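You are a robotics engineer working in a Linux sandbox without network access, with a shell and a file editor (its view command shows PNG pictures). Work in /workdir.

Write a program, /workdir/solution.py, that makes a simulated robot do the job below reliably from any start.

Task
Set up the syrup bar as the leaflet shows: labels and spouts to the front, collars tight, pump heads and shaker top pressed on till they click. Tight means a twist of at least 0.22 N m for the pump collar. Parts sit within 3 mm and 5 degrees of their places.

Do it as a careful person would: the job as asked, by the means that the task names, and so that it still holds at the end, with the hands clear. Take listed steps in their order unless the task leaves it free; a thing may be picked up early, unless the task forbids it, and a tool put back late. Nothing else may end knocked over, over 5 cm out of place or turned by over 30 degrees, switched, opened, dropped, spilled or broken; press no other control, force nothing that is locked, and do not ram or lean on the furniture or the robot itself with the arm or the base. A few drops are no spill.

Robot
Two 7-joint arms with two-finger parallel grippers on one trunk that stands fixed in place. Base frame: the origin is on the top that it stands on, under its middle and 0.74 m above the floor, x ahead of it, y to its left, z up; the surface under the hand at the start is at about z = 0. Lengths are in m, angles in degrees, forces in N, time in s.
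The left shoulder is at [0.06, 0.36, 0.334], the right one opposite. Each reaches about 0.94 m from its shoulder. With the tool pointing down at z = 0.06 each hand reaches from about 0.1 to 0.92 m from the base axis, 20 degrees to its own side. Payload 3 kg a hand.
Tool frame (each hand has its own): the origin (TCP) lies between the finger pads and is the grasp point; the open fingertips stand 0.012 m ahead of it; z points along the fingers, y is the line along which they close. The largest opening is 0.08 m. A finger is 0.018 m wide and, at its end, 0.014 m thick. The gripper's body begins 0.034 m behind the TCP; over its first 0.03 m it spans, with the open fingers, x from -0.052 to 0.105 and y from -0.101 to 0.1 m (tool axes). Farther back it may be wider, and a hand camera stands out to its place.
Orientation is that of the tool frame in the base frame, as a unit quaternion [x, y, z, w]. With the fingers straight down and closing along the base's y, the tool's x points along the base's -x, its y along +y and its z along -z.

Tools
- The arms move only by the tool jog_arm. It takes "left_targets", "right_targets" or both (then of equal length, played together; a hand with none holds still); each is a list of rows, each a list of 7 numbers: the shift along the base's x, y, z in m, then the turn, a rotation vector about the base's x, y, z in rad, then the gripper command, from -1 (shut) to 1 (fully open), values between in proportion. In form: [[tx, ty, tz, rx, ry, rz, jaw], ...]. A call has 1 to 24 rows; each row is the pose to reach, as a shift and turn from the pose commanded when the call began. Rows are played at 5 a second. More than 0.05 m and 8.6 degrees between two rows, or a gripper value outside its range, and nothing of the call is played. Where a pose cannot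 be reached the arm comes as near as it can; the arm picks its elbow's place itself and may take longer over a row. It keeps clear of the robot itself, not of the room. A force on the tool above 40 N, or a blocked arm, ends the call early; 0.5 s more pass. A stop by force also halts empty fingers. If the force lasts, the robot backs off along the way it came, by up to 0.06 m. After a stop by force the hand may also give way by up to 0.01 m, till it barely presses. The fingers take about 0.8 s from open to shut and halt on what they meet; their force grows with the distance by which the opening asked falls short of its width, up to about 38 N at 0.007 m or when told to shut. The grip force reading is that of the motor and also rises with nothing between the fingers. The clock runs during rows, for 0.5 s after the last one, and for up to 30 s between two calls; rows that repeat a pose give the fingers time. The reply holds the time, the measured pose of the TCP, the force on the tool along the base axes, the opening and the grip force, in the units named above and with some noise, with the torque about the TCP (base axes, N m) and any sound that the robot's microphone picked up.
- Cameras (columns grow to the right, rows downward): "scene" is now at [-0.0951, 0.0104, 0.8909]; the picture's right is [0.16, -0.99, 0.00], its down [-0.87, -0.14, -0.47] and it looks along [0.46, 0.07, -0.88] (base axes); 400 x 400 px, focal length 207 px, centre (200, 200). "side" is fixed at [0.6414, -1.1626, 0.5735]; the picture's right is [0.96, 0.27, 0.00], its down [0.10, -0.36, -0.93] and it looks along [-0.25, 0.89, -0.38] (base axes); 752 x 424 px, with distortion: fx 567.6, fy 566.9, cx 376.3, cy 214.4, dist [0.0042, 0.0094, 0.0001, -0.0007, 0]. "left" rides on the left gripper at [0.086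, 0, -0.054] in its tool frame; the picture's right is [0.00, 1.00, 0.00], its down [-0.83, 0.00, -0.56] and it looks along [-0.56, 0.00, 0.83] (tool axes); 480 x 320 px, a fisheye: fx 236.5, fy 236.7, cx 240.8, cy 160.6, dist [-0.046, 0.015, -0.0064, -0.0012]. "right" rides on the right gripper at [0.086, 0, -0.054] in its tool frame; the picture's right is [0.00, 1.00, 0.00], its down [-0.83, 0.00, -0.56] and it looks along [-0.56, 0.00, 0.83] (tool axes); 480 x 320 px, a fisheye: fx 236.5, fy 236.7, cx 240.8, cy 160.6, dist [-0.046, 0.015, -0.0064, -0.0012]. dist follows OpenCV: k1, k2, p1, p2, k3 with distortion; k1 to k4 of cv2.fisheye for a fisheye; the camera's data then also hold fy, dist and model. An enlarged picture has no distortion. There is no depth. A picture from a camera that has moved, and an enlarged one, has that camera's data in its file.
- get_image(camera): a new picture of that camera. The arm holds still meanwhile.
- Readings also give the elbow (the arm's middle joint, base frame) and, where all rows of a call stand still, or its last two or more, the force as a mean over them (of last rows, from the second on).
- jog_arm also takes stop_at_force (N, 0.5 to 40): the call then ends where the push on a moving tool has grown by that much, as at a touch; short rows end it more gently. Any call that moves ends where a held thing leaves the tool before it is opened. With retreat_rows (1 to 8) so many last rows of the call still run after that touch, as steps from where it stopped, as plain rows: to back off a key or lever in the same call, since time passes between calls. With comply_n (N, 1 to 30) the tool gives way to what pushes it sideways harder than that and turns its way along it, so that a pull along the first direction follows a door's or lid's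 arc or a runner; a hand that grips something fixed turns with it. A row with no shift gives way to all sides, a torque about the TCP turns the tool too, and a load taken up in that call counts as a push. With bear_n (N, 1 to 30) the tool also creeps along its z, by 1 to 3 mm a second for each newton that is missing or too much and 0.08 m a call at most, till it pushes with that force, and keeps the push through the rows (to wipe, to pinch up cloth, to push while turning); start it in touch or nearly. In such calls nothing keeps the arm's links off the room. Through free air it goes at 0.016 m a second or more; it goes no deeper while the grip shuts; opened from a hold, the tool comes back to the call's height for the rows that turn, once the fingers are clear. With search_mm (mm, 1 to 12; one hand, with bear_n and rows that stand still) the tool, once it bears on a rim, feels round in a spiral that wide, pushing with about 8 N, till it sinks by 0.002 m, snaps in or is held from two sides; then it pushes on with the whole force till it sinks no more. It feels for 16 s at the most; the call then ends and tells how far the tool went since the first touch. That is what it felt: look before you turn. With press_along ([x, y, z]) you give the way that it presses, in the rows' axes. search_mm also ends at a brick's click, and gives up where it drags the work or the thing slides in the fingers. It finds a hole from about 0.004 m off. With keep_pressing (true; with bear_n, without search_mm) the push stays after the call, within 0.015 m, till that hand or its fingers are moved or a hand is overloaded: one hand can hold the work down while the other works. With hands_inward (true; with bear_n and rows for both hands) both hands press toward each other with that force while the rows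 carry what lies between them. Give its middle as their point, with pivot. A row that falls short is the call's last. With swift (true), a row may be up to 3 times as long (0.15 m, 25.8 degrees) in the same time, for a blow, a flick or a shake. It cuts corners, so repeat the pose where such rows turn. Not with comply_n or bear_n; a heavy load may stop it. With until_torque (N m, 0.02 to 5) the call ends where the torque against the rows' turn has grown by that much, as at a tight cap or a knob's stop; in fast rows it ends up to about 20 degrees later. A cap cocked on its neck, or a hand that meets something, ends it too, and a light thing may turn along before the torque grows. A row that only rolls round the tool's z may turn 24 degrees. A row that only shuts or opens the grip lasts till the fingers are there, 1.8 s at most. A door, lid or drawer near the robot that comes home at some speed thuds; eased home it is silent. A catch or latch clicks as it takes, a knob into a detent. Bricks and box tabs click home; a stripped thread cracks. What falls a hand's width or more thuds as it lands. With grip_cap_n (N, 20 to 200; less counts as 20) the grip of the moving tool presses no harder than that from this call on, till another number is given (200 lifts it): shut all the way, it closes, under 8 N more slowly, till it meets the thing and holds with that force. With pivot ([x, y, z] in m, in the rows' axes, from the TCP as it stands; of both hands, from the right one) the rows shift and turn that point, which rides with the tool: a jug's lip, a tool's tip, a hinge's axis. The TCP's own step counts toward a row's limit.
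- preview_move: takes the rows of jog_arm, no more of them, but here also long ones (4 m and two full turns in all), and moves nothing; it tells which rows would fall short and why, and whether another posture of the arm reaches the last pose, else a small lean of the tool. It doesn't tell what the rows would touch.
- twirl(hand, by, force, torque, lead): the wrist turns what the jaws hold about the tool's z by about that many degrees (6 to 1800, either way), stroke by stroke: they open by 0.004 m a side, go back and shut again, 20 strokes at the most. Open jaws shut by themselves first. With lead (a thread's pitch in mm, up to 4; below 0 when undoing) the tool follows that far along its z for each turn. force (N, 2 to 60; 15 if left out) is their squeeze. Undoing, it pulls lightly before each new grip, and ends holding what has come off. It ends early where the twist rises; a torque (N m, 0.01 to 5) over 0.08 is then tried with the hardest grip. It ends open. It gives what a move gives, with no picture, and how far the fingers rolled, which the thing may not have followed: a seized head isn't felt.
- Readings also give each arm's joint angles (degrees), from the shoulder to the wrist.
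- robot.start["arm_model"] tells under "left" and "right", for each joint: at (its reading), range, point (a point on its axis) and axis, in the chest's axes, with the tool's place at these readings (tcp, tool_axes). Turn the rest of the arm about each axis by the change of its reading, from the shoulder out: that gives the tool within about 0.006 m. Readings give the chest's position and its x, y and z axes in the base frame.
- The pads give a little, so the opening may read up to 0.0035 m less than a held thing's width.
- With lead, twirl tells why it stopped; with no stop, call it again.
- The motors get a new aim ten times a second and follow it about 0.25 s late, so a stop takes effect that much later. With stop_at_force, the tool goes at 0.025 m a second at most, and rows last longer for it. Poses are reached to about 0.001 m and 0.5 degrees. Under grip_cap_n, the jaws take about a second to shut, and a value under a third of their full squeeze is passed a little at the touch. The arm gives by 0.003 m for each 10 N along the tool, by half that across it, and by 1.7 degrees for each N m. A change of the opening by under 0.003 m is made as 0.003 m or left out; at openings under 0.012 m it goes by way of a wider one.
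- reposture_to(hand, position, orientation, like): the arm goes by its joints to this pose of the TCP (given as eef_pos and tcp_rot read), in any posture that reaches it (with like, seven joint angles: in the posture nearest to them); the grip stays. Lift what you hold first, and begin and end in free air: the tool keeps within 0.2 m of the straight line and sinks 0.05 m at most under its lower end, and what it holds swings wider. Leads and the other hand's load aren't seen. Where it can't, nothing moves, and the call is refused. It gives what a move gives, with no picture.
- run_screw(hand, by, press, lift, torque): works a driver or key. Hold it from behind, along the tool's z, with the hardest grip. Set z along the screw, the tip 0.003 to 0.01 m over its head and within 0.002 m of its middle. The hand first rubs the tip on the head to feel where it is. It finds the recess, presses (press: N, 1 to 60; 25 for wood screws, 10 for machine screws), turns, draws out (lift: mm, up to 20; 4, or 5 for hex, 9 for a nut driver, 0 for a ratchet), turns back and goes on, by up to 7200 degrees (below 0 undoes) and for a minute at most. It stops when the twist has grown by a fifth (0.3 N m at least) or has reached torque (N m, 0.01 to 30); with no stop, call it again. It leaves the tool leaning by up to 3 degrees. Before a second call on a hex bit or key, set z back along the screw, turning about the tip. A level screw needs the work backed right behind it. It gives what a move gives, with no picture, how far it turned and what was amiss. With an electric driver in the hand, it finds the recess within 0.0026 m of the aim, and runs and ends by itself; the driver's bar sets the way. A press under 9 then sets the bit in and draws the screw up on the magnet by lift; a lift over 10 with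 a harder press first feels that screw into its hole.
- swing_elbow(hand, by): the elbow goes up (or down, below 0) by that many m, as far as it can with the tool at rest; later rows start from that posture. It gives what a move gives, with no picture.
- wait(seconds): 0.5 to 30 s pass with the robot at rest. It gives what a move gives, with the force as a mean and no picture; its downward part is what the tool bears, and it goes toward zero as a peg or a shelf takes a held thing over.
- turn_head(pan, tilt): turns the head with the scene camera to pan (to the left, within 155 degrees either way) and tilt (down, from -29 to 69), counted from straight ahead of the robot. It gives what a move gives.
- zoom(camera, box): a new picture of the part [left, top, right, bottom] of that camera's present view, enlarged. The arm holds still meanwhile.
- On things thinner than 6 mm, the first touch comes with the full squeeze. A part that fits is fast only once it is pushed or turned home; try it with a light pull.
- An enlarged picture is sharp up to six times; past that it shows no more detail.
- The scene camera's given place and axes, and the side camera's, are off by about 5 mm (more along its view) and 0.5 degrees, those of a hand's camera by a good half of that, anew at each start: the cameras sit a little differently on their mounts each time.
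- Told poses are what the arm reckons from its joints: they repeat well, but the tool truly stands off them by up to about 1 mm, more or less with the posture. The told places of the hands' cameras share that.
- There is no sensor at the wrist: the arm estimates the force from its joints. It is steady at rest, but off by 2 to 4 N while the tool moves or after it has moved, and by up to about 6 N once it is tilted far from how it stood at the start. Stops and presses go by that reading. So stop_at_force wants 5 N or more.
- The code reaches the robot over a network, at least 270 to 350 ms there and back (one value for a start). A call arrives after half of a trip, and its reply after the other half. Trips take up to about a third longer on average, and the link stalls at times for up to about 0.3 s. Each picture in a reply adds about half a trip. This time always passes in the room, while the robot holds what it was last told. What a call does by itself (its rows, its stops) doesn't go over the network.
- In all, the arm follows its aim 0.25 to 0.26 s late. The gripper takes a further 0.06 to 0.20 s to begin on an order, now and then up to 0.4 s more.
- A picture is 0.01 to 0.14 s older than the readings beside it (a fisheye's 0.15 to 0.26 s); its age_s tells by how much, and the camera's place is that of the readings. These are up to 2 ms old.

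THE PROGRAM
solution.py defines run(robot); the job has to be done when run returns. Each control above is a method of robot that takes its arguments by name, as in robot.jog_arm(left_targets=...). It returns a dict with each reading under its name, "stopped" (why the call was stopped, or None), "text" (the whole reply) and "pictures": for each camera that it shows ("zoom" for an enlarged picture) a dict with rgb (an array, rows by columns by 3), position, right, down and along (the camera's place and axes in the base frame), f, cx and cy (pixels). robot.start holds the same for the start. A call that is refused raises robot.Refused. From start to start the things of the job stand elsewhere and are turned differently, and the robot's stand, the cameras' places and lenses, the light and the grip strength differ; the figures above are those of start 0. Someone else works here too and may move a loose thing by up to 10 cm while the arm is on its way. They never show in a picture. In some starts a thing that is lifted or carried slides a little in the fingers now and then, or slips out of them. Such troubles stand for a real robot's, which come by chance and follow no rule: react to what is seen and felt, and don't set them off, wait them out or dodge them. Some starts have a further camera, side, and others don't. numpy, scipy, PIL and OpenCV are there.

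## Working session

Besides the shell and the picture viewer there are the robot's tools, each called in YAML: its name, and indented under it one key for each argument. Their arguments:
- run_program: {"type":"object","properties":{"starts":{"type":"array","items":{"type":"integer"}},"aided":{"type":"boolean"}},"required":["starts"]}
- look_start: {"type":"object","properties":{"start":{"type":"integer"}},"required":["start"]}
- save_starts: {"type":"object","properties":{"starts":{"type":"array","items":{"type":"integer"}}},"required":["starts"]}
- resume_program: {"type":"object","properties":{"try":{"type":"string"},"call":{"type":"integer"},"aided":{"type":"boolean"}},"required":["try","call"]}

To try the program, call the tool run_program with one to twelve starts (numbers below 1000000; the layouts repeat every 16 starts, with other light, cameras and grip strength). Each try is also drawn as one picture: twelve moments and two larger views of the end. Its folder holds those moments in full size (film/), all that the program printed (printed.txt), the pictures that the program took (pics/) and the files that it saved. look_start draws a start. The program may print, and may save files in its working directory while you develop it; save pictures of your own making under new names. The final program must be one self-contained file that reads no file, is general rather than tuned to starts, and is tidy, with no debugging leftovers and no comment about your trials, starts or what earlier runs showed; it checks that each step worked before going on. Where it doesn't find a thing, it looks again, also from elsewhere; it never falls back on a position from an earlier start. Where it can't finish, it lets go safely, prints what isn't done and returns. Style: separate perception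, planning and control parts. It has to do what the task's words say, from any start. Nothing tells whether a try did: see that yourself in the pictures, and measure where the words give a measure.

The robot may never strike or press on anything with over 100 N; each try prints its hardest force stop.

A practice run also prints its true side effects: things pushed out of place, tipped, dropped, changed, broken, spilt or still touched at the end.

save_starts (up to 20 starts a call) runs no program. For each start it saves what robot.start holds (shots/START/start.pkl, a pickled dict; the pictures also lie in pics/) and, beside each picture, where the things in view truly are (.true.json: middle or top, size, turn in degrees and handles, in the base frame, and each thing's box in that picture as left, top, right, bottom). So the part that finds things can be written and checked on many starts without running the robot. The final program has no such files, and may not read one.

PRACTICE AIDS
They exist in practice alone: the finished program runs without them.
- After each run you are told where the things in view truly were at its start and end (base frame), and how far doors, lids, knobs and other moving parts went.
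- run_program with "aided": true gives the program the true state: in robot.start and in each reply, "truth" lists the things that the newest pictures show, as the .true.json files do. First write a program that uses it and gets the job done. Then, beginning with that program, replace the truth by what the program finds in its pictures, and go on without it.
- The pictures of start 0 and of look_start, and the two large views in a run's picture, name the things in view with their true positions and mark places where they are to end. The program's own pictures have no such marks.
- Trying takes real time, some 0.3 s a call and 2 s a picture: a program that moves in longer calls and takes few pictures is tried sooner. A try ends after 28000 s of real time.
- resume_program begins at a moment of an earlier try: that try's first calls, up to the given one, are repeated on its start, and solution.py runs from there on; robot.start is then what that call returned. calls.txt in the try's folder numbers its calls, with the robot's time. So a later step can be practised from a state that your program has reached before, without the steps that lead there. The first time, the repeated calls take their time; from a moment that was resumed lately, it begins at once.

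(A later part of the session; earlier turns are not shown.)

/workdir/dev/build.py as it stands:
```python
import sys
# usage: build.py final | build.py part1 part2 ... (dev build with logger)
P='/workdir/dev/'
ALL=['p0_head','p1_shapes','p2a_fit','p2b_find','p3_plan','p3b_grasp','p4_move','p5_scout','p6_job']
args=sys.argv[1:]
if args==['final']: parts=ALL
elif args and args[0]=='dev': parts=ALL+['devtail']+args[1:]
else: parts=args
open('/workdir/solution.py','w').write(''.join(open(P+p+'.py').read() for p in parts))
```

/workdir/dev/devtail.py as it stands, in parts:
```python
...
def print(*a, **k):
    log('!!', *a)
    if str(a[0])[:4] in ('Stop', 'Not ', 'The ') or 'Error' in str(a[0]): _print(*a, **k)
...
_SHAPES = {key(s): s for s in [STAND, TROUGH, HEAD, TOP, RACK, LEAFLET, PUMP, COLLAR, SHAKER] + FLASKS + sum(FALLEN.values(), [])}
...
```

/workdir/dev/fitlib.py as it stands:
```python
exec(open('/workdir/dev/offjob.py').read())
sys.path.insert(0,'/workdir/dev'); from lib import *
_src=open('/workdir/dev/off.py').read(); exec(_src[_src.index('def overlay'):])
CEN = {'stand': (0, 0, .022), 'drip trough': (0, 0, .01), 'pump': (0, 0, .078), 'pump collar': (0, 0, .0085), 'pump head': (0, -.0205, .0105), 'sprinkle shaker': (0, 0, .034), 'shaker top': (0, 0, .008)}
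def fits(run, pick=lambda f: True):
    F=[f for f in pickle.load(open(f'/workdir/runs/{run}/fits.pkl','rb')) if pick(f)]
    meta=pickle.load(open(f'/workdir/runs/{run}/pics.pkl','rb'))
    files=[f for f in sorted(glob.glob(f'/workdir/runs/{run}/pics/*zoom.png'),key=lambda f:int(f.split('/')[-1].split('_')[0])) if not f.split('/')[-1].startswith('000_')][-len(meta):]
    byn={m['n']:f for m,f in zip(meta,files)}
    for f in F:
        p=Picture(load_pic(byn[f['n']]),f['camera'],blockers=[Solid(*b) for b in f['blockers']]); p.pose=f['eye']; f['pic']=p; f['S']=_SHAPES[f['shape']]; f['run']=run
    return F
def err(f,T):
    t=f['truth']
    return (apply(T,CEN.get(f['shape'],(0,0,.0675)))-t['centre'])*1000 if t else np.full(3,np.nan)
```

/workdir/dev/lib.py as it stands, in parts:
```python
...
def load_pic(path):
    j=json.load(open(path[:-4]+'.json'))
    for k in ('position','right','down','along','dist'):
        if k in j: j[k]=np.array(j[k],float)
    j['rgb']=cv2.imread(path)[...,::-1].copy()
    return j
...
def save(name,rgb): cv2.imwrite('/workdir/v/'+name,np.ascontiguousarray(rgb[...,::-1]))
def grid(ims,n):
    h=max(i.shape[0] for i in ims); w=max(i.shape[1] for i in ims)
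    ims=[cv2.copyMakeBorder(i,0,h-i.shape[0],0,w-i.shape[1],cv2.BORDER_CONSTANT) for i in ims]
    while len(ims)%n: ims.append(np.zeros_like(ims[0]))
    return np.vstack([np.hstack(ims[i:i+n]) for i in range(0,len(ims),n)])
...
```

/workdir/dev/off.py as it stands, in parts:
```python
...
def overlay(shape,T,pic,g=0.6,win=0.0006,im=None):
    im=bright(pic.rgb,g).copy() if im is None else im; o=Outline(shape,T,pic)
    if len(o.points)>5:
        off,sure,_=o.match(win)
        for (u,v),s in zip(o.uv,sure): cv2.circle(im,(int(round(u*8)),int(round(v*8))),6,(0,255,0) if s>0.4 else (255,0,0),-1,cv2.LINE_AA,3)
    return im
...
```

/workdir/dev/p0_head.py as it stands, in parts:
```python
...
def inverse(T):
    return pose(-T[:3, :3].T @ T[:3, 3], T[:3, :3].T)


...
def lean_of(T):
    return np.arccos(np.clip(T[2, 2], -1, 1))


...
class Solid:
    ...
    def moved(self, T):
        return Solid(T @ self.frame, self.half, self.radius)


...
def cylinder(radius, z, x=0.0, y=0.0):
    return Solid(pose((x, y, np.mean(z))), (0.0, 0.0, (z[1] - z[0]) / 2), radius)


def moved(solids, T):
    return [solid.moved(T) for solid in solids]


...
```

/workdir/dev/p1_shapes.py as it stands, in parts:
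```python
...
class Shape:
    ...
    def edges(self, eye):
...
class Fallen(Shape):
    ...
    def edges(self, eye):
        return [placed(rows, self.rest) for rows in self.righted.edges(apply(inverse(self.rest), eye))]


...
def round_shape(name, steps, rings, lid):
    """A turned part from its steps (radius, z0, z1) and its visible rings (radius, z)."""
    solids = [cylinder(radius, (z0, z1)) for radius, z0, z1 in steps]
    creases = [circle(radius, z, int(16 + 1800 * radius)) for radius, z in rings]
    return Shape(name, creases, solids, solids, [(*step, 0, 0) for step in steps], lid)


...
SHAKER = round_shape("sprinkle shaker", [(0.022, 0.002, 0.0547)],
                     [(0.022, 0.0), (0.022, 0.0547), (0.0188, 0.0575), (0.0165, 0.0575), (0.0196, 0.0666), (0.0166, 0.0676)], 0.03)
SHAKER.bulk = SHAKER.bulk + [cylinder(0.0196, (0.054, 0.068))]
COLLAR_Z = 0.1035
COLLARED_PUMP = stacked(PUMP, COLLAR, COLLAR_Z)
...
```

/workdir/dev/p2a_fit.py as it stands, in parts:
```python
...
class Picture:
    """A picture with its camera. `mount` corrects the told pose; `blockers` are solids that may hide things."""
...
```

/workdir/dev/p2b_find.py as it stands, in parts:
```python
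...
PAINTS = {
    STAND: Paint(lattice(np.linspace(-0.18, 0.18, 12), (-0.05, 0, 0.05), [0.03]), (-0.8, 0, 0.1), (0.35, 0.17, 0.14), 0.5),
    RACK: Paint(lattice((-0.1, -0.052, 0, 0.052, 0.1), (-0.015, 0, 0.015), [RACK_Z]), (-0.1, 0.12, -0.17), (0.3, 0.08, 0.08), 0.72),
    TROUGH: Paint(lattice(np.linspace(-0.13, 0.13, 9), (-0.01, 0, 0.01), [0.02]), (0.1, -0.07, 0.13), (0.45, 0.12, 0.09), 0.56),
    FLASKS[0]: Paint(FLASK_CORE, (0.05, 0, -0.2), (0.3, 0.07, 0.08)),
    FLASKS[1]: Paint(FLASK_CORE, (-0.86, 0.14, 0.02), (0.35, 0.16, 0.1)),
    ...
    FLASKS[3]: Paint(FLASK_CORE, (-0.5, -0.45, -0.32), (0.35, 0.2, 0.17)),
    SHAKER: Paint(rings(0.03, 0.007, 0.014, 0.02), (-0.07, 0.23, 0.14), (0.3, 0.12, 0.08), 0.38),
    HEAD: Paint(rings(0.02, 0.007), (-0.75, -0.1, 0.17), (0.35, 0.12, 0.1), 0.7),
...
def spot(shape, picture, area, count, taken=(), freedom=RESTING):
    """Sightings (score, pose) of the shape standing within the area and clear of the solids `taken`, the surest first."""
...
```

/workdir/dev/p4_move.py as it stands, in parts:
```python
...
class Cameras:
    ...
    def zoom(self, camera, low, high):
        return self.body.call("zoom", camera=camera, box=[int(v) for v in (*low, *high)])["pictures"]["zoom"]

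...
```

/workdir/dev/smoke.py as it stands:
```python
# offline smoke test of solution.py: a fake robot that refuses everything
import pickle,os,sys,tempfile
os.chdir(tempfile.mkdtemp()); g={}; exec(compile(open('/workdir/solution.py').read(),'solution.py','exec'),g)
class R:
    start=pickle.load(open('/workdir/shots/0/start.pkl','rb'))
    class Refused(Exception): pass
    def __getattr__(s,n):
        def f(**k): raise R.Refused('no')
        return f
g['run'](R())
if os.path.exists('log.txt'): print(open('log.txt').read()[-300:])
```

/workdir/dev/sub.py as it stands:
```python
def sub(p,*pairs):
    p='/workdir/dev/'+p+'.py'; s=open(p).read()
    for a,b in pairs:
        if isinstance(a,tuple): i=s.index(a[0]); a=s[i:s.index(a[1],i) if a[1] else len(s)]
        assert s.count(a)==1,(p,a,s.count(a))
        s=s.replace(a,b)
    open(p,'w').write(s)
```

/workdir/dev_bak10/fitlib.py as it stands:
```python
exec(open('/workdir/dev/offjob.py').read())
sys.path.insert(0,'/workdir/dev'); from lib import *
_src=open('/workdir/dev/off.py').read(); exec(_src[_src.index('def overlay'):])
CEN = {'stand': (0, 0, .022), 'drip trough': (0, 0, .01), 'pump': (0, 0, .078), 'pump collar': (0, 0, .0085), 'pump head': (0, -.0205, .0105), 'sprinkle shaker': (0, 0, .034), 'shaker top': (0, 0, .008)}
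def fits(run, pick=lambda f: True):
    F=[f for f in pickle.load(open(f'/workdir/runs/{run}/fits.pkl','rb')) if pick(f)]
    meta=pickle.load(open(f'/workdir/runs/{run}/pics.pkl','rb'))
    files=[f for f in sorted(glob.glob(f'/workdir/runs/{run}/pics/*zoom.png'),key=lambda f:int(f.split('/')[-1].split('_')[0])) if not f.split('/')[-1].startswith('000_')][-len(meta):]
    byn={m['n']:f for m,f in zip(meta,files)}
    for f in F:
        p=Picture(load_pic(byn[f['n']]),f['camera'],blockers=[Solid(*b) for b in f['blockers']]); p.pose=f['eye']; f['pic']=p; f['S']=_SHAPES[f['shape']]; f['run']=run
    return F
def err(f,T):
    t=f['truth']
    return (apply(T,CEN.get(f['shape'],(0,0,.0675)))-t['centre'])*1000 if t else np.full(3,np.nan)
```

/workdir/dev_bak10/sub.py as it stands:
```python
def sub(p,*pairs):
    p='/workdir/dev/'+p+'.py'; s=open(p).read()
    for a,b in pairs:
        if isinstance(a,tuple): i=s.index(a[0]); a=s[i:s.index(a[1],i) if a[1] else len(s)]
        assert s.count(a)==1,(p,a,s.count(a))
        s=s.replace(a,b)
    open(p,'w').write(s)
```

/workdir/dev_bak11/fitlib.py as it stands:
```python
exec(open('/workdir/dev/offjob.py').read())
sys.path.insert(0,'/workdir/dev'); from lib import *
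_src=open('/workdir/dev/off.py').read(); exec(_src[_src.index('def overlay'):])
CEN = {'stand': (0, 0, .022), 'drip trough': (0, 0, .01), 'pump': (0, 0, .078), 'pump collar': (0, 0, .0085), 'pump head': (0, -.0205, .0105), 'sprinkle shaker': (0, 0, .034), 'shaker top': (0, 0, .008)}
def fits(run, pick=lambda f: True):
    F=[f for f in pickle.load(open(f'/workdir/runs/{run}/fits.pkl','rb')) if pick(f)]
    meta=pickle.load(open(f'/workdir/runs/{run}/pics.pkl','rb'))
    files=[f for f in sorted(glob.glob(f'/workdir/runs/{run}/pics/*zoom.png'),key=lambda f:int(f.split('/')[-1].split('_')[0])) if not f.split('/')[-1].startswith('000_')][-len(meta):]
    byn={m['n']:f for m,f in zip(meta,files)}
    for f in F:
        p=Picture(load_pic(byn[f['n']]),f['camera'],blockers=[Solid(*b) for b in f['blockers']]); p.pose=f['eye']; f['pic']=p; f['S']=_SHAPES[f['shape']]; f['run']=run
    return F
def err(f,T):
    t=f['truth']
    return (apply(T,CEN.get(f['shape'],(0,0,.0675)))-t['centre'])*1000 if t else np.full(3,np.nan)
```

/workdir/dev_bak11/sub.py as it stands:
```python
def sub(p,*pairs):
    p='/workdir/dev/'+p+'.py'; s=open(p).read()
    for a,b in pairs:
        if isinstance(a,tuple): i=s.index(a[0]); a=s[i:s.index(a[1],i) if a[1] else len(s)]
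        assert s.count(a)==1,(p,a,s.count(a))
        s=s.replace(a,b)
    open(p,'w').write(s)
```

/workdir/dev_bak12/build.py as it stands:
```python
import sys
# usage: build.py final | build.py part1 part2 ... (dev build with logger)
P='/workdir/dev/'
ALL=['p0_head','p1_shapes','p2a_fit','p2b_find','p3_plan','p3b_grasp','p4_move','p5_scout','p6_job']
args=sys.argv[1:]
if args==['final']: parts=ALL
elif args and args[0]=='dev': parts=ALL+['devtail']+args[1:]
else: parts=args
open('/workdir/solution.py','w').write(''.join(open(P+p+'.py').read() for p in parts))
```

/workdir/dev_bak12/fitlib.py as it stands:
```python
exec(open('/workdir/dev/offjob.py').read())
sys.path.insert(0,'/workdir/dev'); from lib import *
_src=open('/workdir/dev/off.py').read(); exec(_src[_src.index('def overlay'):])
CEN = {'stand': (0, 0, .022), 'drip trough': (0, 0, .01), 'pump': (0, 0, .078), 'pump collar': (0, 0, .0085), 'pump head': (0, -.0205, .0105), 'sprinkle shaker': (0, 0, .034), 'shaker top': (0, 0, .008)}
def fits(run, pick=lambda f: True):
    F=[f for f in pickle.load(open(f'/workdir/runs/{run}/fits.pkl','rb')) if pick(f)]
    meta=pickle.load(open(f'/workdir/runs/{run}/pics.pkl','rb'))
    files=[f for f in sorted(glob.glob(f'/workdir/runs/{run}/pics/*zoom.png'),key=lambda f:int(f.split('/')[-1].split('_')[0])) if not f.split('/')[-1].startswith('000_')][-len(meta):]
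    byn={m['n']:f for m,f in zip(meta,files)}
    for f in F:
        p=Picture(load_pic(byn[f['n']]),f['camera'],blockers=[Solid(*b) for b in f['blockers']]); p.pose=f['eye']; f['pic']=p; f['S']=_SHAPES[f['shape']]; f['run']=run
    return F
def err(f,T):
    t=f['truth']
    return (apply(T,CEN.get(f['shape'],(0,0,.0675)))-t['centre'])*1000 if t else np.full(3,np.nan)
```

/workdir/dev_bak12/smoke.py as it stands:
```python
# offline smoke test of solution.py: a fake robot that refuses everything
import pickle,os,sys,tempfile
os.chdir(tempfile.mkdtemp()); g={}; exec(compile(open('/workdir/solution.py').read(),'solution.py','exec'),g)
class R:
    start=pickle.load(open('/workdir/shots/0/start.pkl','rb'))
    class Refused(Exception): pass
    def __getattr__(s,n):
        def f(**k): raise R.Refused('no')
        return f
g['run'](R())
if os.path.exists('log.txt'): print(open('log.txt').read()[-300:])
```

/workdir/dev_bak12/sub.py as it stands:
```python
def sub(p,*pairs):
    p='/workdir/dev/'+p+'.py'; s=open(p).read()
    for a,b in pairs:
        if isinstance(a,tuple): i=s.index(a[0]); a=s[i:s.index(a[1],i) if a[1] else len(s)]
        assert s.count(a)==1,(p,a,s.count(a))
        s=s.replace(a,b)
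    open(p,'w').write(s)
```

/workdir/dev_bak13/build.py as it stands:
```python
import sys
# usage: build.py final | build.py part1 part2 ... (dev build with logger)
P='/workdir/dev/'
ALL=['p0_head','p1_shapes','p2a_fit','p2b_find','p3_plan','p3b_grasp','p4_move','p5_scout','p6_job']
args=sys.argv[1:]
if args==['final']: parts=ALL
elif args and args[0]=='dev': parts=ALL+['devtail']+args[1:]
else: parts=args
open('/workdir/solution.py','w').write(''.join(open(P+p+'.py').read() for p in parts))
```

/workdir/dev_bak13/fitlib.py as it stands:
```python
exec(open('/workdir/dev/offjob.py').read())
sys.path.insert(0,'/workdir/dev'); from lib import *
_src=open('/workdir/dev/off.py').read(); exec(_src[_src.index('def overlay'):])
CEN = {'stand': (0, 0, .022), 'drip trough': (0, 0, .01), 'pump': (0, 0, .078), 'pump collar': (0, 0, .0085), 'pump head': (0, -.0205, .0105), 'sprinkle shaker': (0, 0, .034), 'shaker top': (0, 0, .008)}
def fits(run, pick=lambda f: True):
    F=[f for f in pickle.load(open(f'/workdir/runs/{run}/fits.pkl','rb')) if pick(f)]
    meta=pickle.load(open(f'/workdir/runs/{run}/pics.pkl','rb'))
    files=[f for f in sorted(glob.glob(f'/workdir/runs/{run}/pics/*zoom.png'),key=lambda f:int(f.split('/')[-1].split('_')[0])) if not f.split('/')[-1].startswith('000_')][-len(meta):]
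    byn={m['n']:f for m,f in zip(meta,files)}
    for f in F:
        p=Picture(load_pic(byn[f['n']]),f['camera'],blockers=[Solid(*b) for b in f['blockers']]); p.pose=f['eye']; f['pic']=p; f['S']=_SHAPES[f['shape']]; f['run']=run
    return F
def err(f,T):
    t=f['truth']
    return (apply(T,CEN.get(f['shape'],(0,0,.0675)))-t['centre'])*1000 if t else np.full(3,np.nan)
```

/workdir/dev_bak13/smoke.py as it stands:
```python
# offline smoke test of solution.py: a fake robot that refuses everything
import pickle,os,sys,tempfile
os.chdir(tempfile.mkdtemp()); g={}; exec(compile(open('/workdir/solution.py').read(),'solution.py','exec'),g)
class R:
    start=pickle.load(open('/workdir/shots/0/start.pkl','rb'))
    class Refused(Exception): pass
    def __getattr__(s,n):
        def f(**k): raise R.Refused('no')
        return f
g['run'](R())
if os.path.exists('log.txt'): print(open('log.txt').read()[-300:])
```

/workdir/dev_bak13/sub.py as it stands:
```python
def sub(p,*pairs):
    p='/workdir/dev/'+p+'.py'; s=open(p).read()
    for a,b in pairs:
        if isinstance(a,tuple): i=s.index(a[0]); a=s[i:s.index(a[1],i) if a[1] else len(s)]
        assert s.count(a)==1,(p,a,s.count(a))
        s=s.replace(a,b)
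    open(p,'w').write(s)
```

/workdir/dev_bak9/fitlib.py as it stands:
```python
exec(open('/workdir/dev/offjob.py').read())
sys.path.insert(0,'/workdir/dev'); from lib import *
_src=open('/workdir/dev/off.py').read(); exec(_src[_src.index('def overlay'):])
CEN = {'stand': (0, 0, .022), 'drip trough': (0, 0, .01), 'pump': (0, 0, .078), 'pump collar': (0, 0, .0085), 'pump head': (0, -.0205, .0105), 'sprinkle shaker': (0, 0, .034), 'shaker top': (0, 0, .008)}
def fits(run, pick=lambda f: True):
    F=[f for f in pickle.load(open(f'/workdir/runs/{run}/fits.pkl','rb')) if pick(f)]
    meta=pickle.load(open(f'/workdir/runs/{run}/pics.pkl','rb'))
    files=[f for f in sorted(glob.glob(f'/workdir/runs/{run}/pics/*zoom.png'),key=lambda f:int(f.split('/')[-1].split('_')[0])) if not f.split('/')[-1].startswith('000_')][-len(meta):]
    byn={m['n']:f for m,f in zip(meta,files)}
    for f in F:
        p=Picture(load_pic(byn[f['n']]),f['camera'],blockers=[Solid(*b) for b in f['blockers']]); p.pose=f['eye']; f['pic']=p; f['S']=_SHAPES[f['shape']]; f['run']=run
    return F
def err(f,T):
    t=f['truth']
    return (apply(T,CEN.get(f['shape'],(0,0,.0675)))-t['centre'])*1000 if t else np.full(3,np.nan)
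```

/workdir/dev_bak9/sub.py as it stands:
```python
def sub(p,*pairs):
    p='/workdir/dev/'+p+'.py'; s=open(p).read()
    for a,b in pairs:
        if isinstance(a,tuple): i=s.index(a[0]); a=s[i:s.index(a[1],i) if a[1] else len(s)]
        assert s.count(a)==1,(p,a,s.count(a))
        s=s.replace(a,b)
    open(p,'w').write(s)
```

```bash
cd /workdir; cat dev/t5.py | cut -c1-220; sed -n '/def stitched/,$p' dev/lib.py | cut -c1-220; cat dev/offjob.py | cut -c1-200 | head -20
```

```text
exec(open('dev/off.py').read())
def robot_blockers(run):
    st=pickle.load(open('shots/0/start.pkl','rb')); out=list(HEAD_POST[:2])
    for h in HANDS:
        a=Arm(h,st['arm_model'][h]); q=np.array([-25 if h=='left' else 0,-10,0,-50,0,60,0])*DEG
        for c,r in zip(a.balls(q,ARM_BALLS),ARM_BALLS[:,4]): out.append(cylinder(r,span(c[2],0.6*r),*c[:2]))
    return out
if __name__=='__main__':
  B=robot_blockers(0); ims=[]
  for s in map(int,sys.argv[1:]):
    d,P=stitched(f'007_start{s}'); p=Picture(d,'scene',blockers=B); im=bright(p.rgb).copy(); t=time.time()
    area=table_edges(p,table_colour(p,np.array([[.1,.5],[-.45,.4]]))); f=spot_leaflet(p,area); print(s,round(f.support,2),end='')
    overlay(LEAFLET,f.pose,p,im=im,win=.002); p.blockers+=[b.moved(f.pose) for b in LEAFLET.bulk[:1]]; line=''; taken=[b.moved(f.pose) for b in LEAFLET.bulk]
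    for sh,n in [(STAND,1),(RACK,1)]+[(F,1) for F in FLASKS]+[(SHAKER,1),(TROUGH,1),(COLLAR,4),(HEAD,4),(TOP,1)]:
        L=spot(sh,p,area,n,taken,UNCALIBRATED if sh is STAND else RESTING); line+=f' | {sh.name.split()[-1 if "pump" in sh.name or "top" in sh.name else 0][:5]} '+' '.join(f'{a:.2f}' for a,T in L[:n+1])
        tt=[t for t in truth(s) if t['name'].split()[0]==sh.name.split()[0] and n==1 and sh is not TOP and 'pump' not in t['name'] or sh is STAND and 'stand' in t['name']]
        if tt and L: line+=f' ({np.linalg.norm(L[0][1][:2,3]-tt[0]["centre"][:2])*1000:.0f},{np.degrees(wrap(yaw_of(L[0][1])-tt[0]["yaw"]*DEG,sh.symmetry or 1e-3)):.0f})'
        for a,T in L[:n]:
            if a>0.72: overlay(sh,T,p,im=im,win=0.0015); p.blockers+=[b.moved(T) for b in sh.opaque]; taken+=[b.moved(T) for b in sh.bulk]
    print(line,round(time.time()-t)); ims.append(im)
  save('a.png',grid(ims[:2],1))
def stitched(run):
    P=run_pics(run); t=P[2:10]; d=dict(t[0]); d['rgb']=np.vstack([np.hstack([p['rgb'] for p in t[4*j:4*j+4]]) for j in (0,1)]); return d,P
# offline job from a checkpoint
import pickle,time,sys
def log(*a): print(*a)
exec(''.join(open('/workdir/dev/'+p+'.py').read() for p in ['p0_head','p1_shapes','p2a_fit','p2b_find','p3_plan','p3b_grasp','p4_move','p5_scout','p6_job']))
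np.set_printoptions(precision=3,suppress=True,linewidth=200)
def key(s): return s.name if s is s.kind else f'{s.name}#{FALLEN[s.kind].index(s)}'
_SHAPES = {key(s): s for s in [STAND, TROUGH, HEAD, TOP, RACK, LEAFLET, PUMP, COLLAR, SHAKER] + FLASKS + sum(FALLEN.values(), [])}
_SHAPES['x'] = Shape('x', HEAD.creases, HEAD.opaque, HEAD.bulk)
def restore(path):
    d = pickle.load(open(path, 'rb'))
    class R: start=d['start']
    job = Job(R); job.body.readings = dict(d['last']); job.body.jaws = d['jaws']; job.body.aims = d['aims']; job.room.area = d['area']; job.scout.cameras.mounts = d['mounts']; job.scout.unseen = d['un
    for t in d['things']:
        job.room.things.append(Thing(_SHAPES[t['shape']], t['pose'])); vars(job.room.things[-1]).update({k: v for k, v in t.items() if k != 'shape'})
    th = job.room.things; job.sites = leaflet_steps(job.room.all(STAND)[0])
    for t in th: t.carrier = None if t.carrier is None else th[t.carrier]
    k = len(th) - d['lost']; job.room.things, job.room.lost = th[:k], th[k:]
    for s, i in zip(job.sites, d['sites']): s.thing = None if i is None else th[i]
    job.mover.loads.update({h: l and Load(th[l[0]], Hold(**l[1]), l[2]) for h, l in d['loads'].items()})
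    return job
```

```bash
cd /workdir; export OMP_NUM_THREADS=1 OPENBLAS_NUM_THREADS=1; cat > dev/t59.py <<'E'
exec(open('/workdir/dev/fitlib.py').read())
R=dict(foot=(.0215,.0007),sh=(.022,.0547),nb=(.0191,.0579),to=(.0195,.0676),ti=(.0164,.0683),fill=(.0168,.0579))
S=round_shape("sprinkle shaker",[(0.022,0.002,0.0547)],list(R.values()),0.03); S.barrels=2*(S.barrels+[(.0195,.058,.067,0,0)]); PAINTS[S]=PAINTS[SHAKER]
for run in sorted(r.split('/')[-1] for r in glob.glob('/workdir/runs/'+sys.argv[1])):
    meta=pickle.load(open(f'/workdir/runs/{run}/pics.pkl','rb'))
    files=[f for f in sorted(glob.glob(f'/workdir/runs/{run}/pics/*zoom.png'),key=lambda f:int(f.split('/')[-1].split('_')[0])) if not f.split('/')[-1].startswith('000_')]
    meta=[m for m in meta if m['kind']=='zoom']; files=files[-len(meta):]
    k=[i for i,m in enumerate(meta) if m['camera']=='scene'][8:16]; t=[load_pic(files[i]) for i in k]
    d=dict(t[0]); d['rgb']=np.vstack([np.hstack([p['rgb'] for p in t[4*j:4*j+4]]) for j in (0,1)])
    cp=pickle.load(open(min(glob.glob(f'/workdir/runs/{run}/cp_*'),key=lambda f:int(f.split('_')[-1][:-4])),'rb'))
    p=Picture(d,'scene',cp['mounts']['scene']); tr=[x for i in k for x in meta[i]['truth'] if 'sprinkle' in x['name']]
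    if not tr: continue
    c=np.array(tr[0]['centre'][:2]); line=run[4:]
    taken=[s for th in cp['things'] if th['shape'].split()[-1] in ('flask','stand','rack','leaflet') for s in moved(_SHAPES[th['shape']].bulk,th['pose'])]
    for sh in (SHAKER,S):
        L=spot(sh,p,cp['area'],3,taken); good=[(a,np.linalg.norm(T[:2,3]-c)*1000) for a,T in L if np.linalg.norm(T[:2,3]-c)<.02]; bad=[a for a,T in L if np.linalg.norm(T[:2,3]-c)>.03]
        line+=' | '+('%.2f %4.1f'%good[0] if good else 'none     ')+' bad %.2f'%max(bad+[0])
    print(line)
E
python3 dev/t59.py '044_*' > v/o1.txt & python3 dev/t59.py '042_*' > v/o2.txt; wait; cat v/o1.txt v/o2.txt
```

```text
start218 | 0.63 18.4 bad 0.45 | 0.50 18.8 bad 0.48
start219 | 0.99  0.6 bad 0.24 | 0.90  1.0 bad 0.25
start220 | 1.11  2.9 bad 0.25 | 1.20  2.4 bad 0.24
start221 | 1.04  2.2 bad 0.28 | 1.13  1.8 bad 0.28
start222 | 0.94  7.1 bad 0.25 | 1.09  5.2 bad 0.26
start223 | 1.03  1.2 bad 0.00 | 1.08  1.2 bad 0.00
start224 | 0.86  5.5 bad 0.25 | 0.92  7.9 bad 0.23
start225 | 1.07  0.7 bad 0.26 | 1.19  1.0 bad 0.27
start226 | 0.89  0.4 bad 0.00 | 0.91  1.0 bad 0.00
start227 | 0.87  8.0 bad 0.24 | 0.91  8.5 bad 0.27
start208 | 0.84 12.0 bad 0.00 | 0.82  9.4 bad 0.00
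start209 | 1.08  2.1 bad 0.33 | 1.13  2.6 bad 0.31
start210 | 0.78  2.7 bad 0.00 | 0.83  8.9 bad 0.00
start211 | 0.94  1.0 bad 0.29 | 1.06  0.8 bad 0.29
start212 | 1.09  3.5 bad 0.48 | 1.15  3.0 bad 0.46
start213 | 1.01  2.5 bad 0.00 | 1.17  2.6 bad 0.00
start214 | 0.87  4.1 bad 0.29 | 0.88  5.0 bad 0.28
start215 | 0.88  3.6 bad 0.00 | 0.93  3.5 bad 0.00
start216 | 0.87  9.9 bad 0.00 | 0.92  9.4 bad 0.00
start217 | 1.08  2.1 bad 0.00 | 1.14  1.9 bad 0.00
```

```bash
cd /workdir; export OMP_NUM_THREADS=1 OPENBLAS_NUM_THREADS=1; python3 - <<'E'
exec(open('/workdir/dev/sub.py').read())
sub('p1_shapes',("""                     [(0.022, 0.0), (0.022, 0.0547), (0.0188, 0.0575), (0.0165, 0.0575), (0.0196, 0.0666), (0.0166, 0.0676)], 0.03)
SHAKER.bulk = SHAKER.bulk + [cylinder(0.0196, (0.054, 0.068))]
""","""                     [(0.0215, 0.0007), (0.022, 0.0547), (0.0191, 0.0579), (0.0168, 0.0579), (0.0195, 0.0676), (0.0164, 0.0683)], 0.03)
SHAKER.bulk = SHAKER.bulk + [cylinder(0.0196, (0.054, 0.068))]
# The shaker's neck is clear and hides nothing. Its outline counts twice, as the sprinkles are full of false edges.
SHAKER.barrels = 2 * (SHAKER.barrels + [(0.0195, 0.058, 0.067, 0, 0)])
"""))
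sub('p2b_find',("(0.3, 0.12, 0.08), 0.38)","(0.3, 0.12, 0.08), 0.39)"))
E
for r in 036 038 039 041 042 044; do grep -H -E 'in hand 0\.([012]|3[0-9]) ' runs/${r}_*/log.txt;  grep -H -E 'in hand 0\.[012][0-9] ' runs/${r}_*/log.txt; done | sed -E 's/runs\/|\/log.txt//g' | cut -c1-190
```

```text
036_start146:   #483 in hand 0.31 179 [-1.3  1.5  0. ] [1.5 0.  0.6]  | before 
036_start154:   #310 in hand 0.28 297 [-0.3  1.9 -0. ] [ 0.2 -0.  -0. ] ERR [-1.2  4.1  0.4] yaw 0.0 tilt 0.2/0 | before ERR [0.1 2.8 0.4] yaw 0.0 tilt 0.1/0
036_start154:   #313 in hand 0.18 302 [ 0.9 -0.8 -0. ] [-0.  0. -0.] ERR [-0.2  2.2  0.4] yaw 0.0 tilt 0.1/0 | before ERR [-0.3  3.3  0.3] yaw -0.0 tilt 0.1/0
038_start158:   #237 in hand 0.33 290 [-0.  -0.6 -0. ] [0.  0.  0.2] ERR [ 0.3 -0.5 12.9] yaw 0.0 tilt 0.1/1 | before ERR [-0.1  0.1 12.9] yaw 0.0 tilt 0.1/1
038_start158:   #242 in hand 0.31 287 [-0.   0.3  0. ] [0.1 0.  0.9] ERR [ 0.3 -1.2 14. ] yaw 0.0 tilt 0.3/1 | before ERR [ 0.4 -1.2 14. ] yaw 0.0 tilt 0.1/1
038_start158:   #245 in hand 0.39 178 [-3.1  0.  13.5] [-0.2 -9.3 -1.4] ERR [ 7.1  3.7 -0.1] yaw 0.0 tilt 9.4/1 | before ERR [ 0.2 -1.1 12.9] yaw 0.0 tilt 0.1/1
038_start165:   #567 in hand 0.39 292 [-1.2  0.1  0.1] [0.  0.  0.8] ERR [ 1.9 -0.7 -0.5] yaw 0.0 tilt 0.5/0 | before ERR [ 1.1 -0.2  0.2] yaw 0.0 tilt 0.1/0
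038_start175:   #501 in hand 0.38 254 [ 1.1  0.1 -0.9] [-0.1  0.   0.5] ERR [-0.7 -0.4  1. ] yaw 0.0 tilt 0.5/0 | before ERR [-0.7  0.9  0.4] yaw 0.0 tilt 0.3/0
038_start158:   #240 in hand 0.23 291 [ 0.5 -0.5 -0. ] [ 0.1 -0.   1.4] ERR [ 0.6 -1.4 12.9] yaw -0.0 tilt 0.5/1 | before ERR [ 0.6 -0.3 12.8] yaw 0.0 tilt 0.1/1
039_start176:   #316 in hand 0.32 302 [ 0.4  0.2 -0.1] [-0.3  0.  -0. ] ERR [-1.5  2.  -1.7] yaw 0.0 tilt 0.4/0 | before ERR [-0.9  1.8 -1.8] yaw -0.0 tilt 0.2/0
039_start180:   #623 in hand 0.38 254 [0.7 1.6 0. ] [-0.1 -0.   0.8] ERR [-0.5  2.5  0.6] yaw 0.0 tilt 0.5/0 | before ERR [1.3 2.2 0.8] yaw -0.0 tilt 0.4/0
039_start178:   #460 in hand 0.28 184 [-0.4  0.9  0. ] [ 0.2  0.  -1. ]  | before 
041_start197:   #201 in hand 0.39 123 [-0.1 -0.1  0.4] [ 0.1 -0.2 -0.2] ERR [1.3 1.3 1.1] yaw 90.3 tilt 89.5/0 | before ERR [1.4 1.5 1.4] yaw 89.9 tilt 89.7/0
041_start205:   #603 in hand 0.36 258 [-0.5  0.3 -0.3] [ 0.  -0.  -0.2] ERR [-0.1  1.7 -0.4] yaw -0.0 tilt 0.3/0 | before ERR [-0.1  1.2 -0.8] yaw 0.0 tilt 0.2/0
041_start186:   #331 in hand 0.27 303 [-0.2 -0.3 -0. ] [ 0.1  0.  -1. ] ERR [ 0.4 -3.1 20.9] yaw 0.0 tilt 0.5/1 | before ERR [ 0.6 -2.5 20.8] yaw -0.0 tilt 0.2/1
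042_start210:   #573 in hand 0.37 188 [ 1.1 -1.2 -0.1] [ 0.  -0.   1.6] ERR [-0.7  1.3  1.5] yaw -0.7 tilt 0.2/0 | before ERR [-1.8 -0.6  1.3] yaw 0.9 tilt 0.2/0
042_start211:   #587 in hand 0.32 250 [-0.8  0.4 -0.1] [-0.   0.   0.1] ERR [ 2.9 -1.8  0.3] yaw -0.0 tilt 0.2/0 | before ERR [ 2.2 -1.4  0. ] yaw -0.0 tilt 0.1/0
042_start210:   #621 in hand 0.27 187 [-0.2  0.8  0.1] [ 0.1 -0.  -1.5]  | before 
044_start223:   #541 in hand 0.39 266 [-0.9  0.3 -0.4] [-0.1  0.1  1.1] ERR [-0.   2.8  0.4] yaw 0.0 tilt 0.3/0 | before ERR [ 0.5  2.2 -0.2] yaw -0.0 tilt 0.1/0
044_start227:   #539 in hand 0.37 263 [-0.4  0.1 -0. ] [-0.   0.   0.2] ERR [ 1.8 -2.1 -0.6] yaw -0.0 tilt 0.1/1 | before ERR [ 1.5 -1.8 -0.7] yaw 0.0 tilt 0.2/1
044_start226:   #473 in hand 0.28 179 [-0.6  0.8 -0. ] [ 0.1 -0.   0. ]  | before 
```

```bash
cd /workdir; export OMP_NUM_THREADS=1 OPENBLAS_NUM_THREADS=1; cat > dev/t54.py <<'E'
exec(open('/workdir/dev/fitlib.py').read())
ims=[]
for run,n in [('036_start146',483),('039_start178',460),('042_start210',621),('044_start226',473),('042_start210',573)]:
    f=fits(run,lambda f:f['n']==n and f['kind']=='hand')[0]; p=f['pic']
    ims+=[overlay(f['S'],f['fit'],p)]; print(run,n,f['shape'],(inverse(f['tool'])@f['fit'])[:3,3],np.degrees(lean_of(f['tool'])))
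save('a.png',grid(ims,3))
E
python3 dev/t54.py; W=170 dev/ctx 044_start226 '#473 in hand' 16 12
```

```text
036_start146 483 pump head [0.014 0.    0.051] 130.09760033224728
039_start178 460 pump head [0.015 0.    0.051] 129.94544241523892
042_start210 621 pump head [0.016 0.    0.051] 130.20159895046214
044_start226 473 pump head [0.015 0.001 0.051] 130.09731108664187
042_start210 573 pump head [ 0.001 -0.001  0.014] 179.67588763870623
#460 rep l p [0.5149 0.5223 0.3657] F [2.1 -2.6 1.2] w 0.0549 0.1 dq 6 
#461 rep l p [0.3529 0.5565 0.2157] F [0.7 -4.4 1.1] w 0.0549 0.0 dq 6 
#462 rep l p [0.1747 0.5046 0.0661] F [1.3 -5.3 0.2] w 0.0549 0.0 dq 1 
#463 jog l d=[0. 0. 0.] j=-0.25 n=1 p [0.1739 0.5046 0.0652] F [1.3 -5.4 0.1] w 0.0299 0.1 
 #464 measure pump head 0.71 217 moved [ 0.1 0.4 -0. ] 0.1 
#465 jog l d=[ -3.7 -14.5 -12.9] j=-0.25 n=1 p [0.1696 0.4902 0.0527] F [2.3 -6.2 -0.3] w 0.0299 0.0 
#466 jog {F10} l d=[ -9.1 -37.2 -32.1] j=-0.25 n=3 p [0.1613 0.4537 0.0205] F [0.7 -3.9 1.7] w 0.0299 0.1 
 #467 measure pump head 0.82 195 moved [-0.2 0.4 -0.1] 0.0 
#468 jog l d=[0. 0. 0.] j=-1.00 n=1 p [0.1611 0.4534 0.0204] F [0.8 -4.1 1.7] w 0.007 40.2 
#469 jog l d=[ 0. 0. 40.] j=-1.00 n=3 p [0.1611 0.4523 0.0605] F [2.3 -5.1 -0.3] w 0.007 40.4 
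#470 rep l p [0.5269 0.4079 0.3705] F [1.0 -1.5 -0.3] w 0.007 40.3 dq 2 
#471 rep l p [0.4675 -0.0324 0.2013] F [4.2 -3.6 -0.3] w 0.007 39.8 dq 2 
#472 rep l p [0.2708 -0.1679 0.0606] F [3.7 -4.8 -0.6] w 0.007 39.7 dq 1 
 #473 in hand 0.28 179 [-0.6 0.8 -0. ] [ 0.1 -0. 0. ] | before 
#474 jog l d=[0.4 0.8 0.4] j=-1.00 n=1 p [0.2711 -0.1678 0.0616] F [2.9 -4.2 -0.1] w 0.007 40.3 
#475 jog {F8} l d=[ 0. 0. -28.] j=-1.00 n=2 p [0.2711 -0.1668 0.0507] F [4.3 -4.9 -1.3] w 0.007 39.8 stopped in row 2: FORCE
#476 jog {F7} l d=[ 0. 0. -36.9] j=-1.00 n=19 p [0.2707 -0.167 0.048] F [4.4 -4.3 -0.9] w 0.007 39.4 stopped in row 5: FORCE
#477 jog {F11} l d=[ 0. 0. -36.6] j=-1.00 n=19 p [0.2707 -0.1677 0.0201] F [4.3 -5.3 -1.2] w 0.007 39.8 stopped in row 19: FORCE
#478 jog l d=[0. 0. 0.] j=-0.25 n=1 p [0.271 -0.1672 0.0198] F [3.9 -4.5 -0.2] w 0.0301 0.0 
#479 jog l d=[-53.9 0.1 44.7] j=-0.25 n=4 p [0.217 -0.167 0.0639] F [4.9 -4.6 -1.4] w 0.0301 0.0 
#480 rep l p [0.3827 -0.0577 0.1352] F [3.5 -3.8 -0.2] w 0.0301 0.0 dq 1 
#481 rep l p [0.3197 -0.1685 0.0842] F [1.7 -2.5 0.4] w 0.0301 0.0 dq 0 
#482 jog l d=[0. 0. 0.] j=0.15 n=1 p [0.3197 -0.1686 0.0842] F [1.7 -2.4 0.4] w 0.0461 0.1 
 #483 measure pump head 0.73 236 moved [ 4.2 0.3 -0.1] 0.0 
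#484 jog l d=[ 4.2 0.3 -20. ] j=0.15 n=2 p [0.3234 -0.1686 0.0638] F [2.4 -2.7 1.4] w 0.0461 0.1 
```

View /workdir/v/a.png

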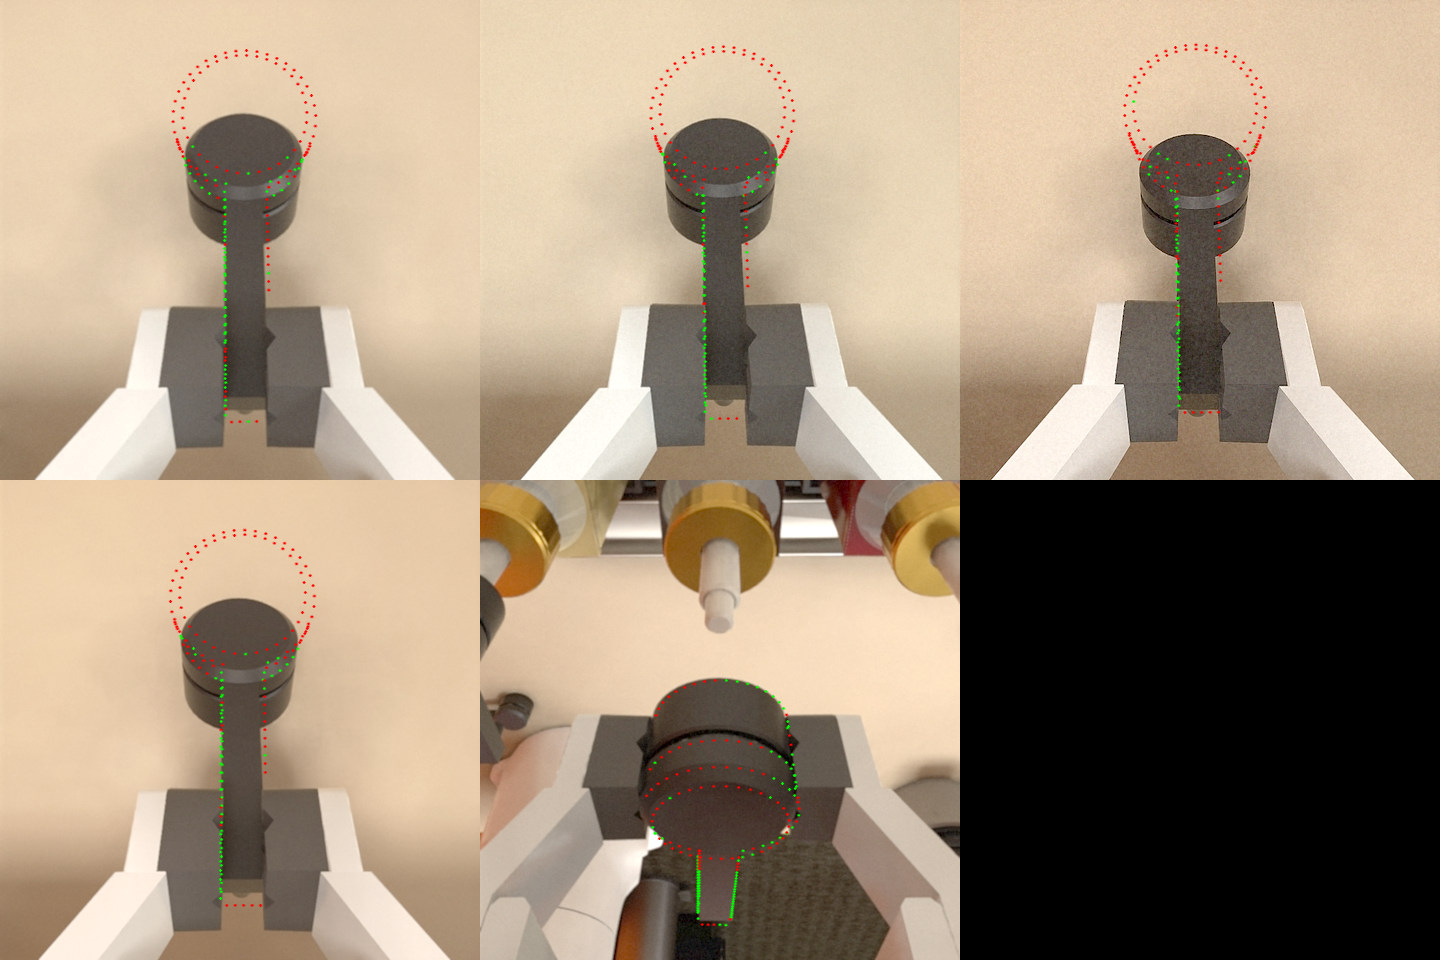

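```bash
cd /workdir; W=150 dev/ctx 044_start218 'did not get through' 2 0; W=150 dev/ctx 044_start223 'did not get through' 2 0; W=170 dev/ctx 044_start227 'search_mm' 8 2; python3 dev/build.py dev && OMP_NUM_THREADS=1 python3 dev/smoke.py 2>&1 | tail -2
```

```text
 #97 TRUTH new place drip trough [0.244 0.097 0.01] -105.0 0
#97 jog r d=[ 0. 0. 60.] j=-1.00 n=5 p [0.2403 0.1 0.0696] F [0.6 -0.1 -2.3] w 0.0 18.4 stopped in row 5: the held thing left the tool; the commanded 
!! drip trough: the hand did not get through
#182 jog l d=[0. 0. 0.] j=-1.00 n=1 p [0.4616 0.3913 0.1291] F [-1.2 -1.3 5.1] w 0.0281 30.5 
#183 jog l d=[ 0. 0. 60.] j=-1.00 n=5 p [0.4609 0.3912 0.1883] F [0.9 -1.6 0.0] w 0.0 23.4 stopped in row 5: the held thing left the tool; the command
!! mint flask: the hand did not get through
#538 rep r p [0.3662 -0.002 0.1113] F [2.2 0.7 -1.4] w 0.0433 33.3 dq 1 
 #539 in hand 0.37 263 [-0.4 0.1 -0. ] [-0. 0. 0.2] ERR [ 1.8 -2.1 -0.6] yaw -0.0 tilt 0.1/1 | before ERR [ 1.5 -1.8 -0.7] yaw 0.0 tilt 0.2/1
 #539 measure stand 0.62 412 moved [-0.9 0.1 0. ] 0.2 ERR [ 0.1 0.4 -0. ] yaw 0.6 tilt 0.0/0
#540 jog r d=[-1.8 0.3 -0.1] j=-1.00 n=1 p [0.3641 -0.0012 0.1117] F [2.0 -0.7 -1.5] w 0.0432 34.0 
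#541 jog {F8} r d=[ 0. 0. -27.] j=-1.00 n=2 p [0.3643 -0.0019 0.085] F [1.7 -1.2 -1.4] w 0.0432 32.5 
#542 jog {F7} r d=[ 0. 0. -30.3] j=-1.00 n=16 p [0.3652 -0.0019 0.08] F [1.5 -2.2 1.0] w 0.0432 33.5 stopped in row 6: FORCE
#543 jog {F11} r d=[ 0. 0. -27.7] j=-1.00 n=14 p [0.3654 -0.0027 0.079] F [2.1 -4.5 2.6] w 0.0432 33.1 stopped in row 3: FORCE
#544 jog {bear_n: 12 search_mm: 4} r d=[0. 0. 0.] j=-1.00 n=3 p [0.3658 -0.0042 0.0618] F [1.7 -2.1 0.4] w 0.0432 33.2 the right tool went since the first touch: [0.0004 
#545 jog r d=[0. 0. 0.] j=0.55 n=1 p [0.3658 -0.0042 0.0617] F [2.1 -2.0 -0.5] w 0.0622 0.0 
#546 jog r d=[-9.2 15.2 67.7] j=0.55 n=4 p [0.3567 0.0118 0.1292] F [-1.1 -1.5 -1.9] w 0.0622 0.1 
REAL 0 cpu 1 MB 97
```

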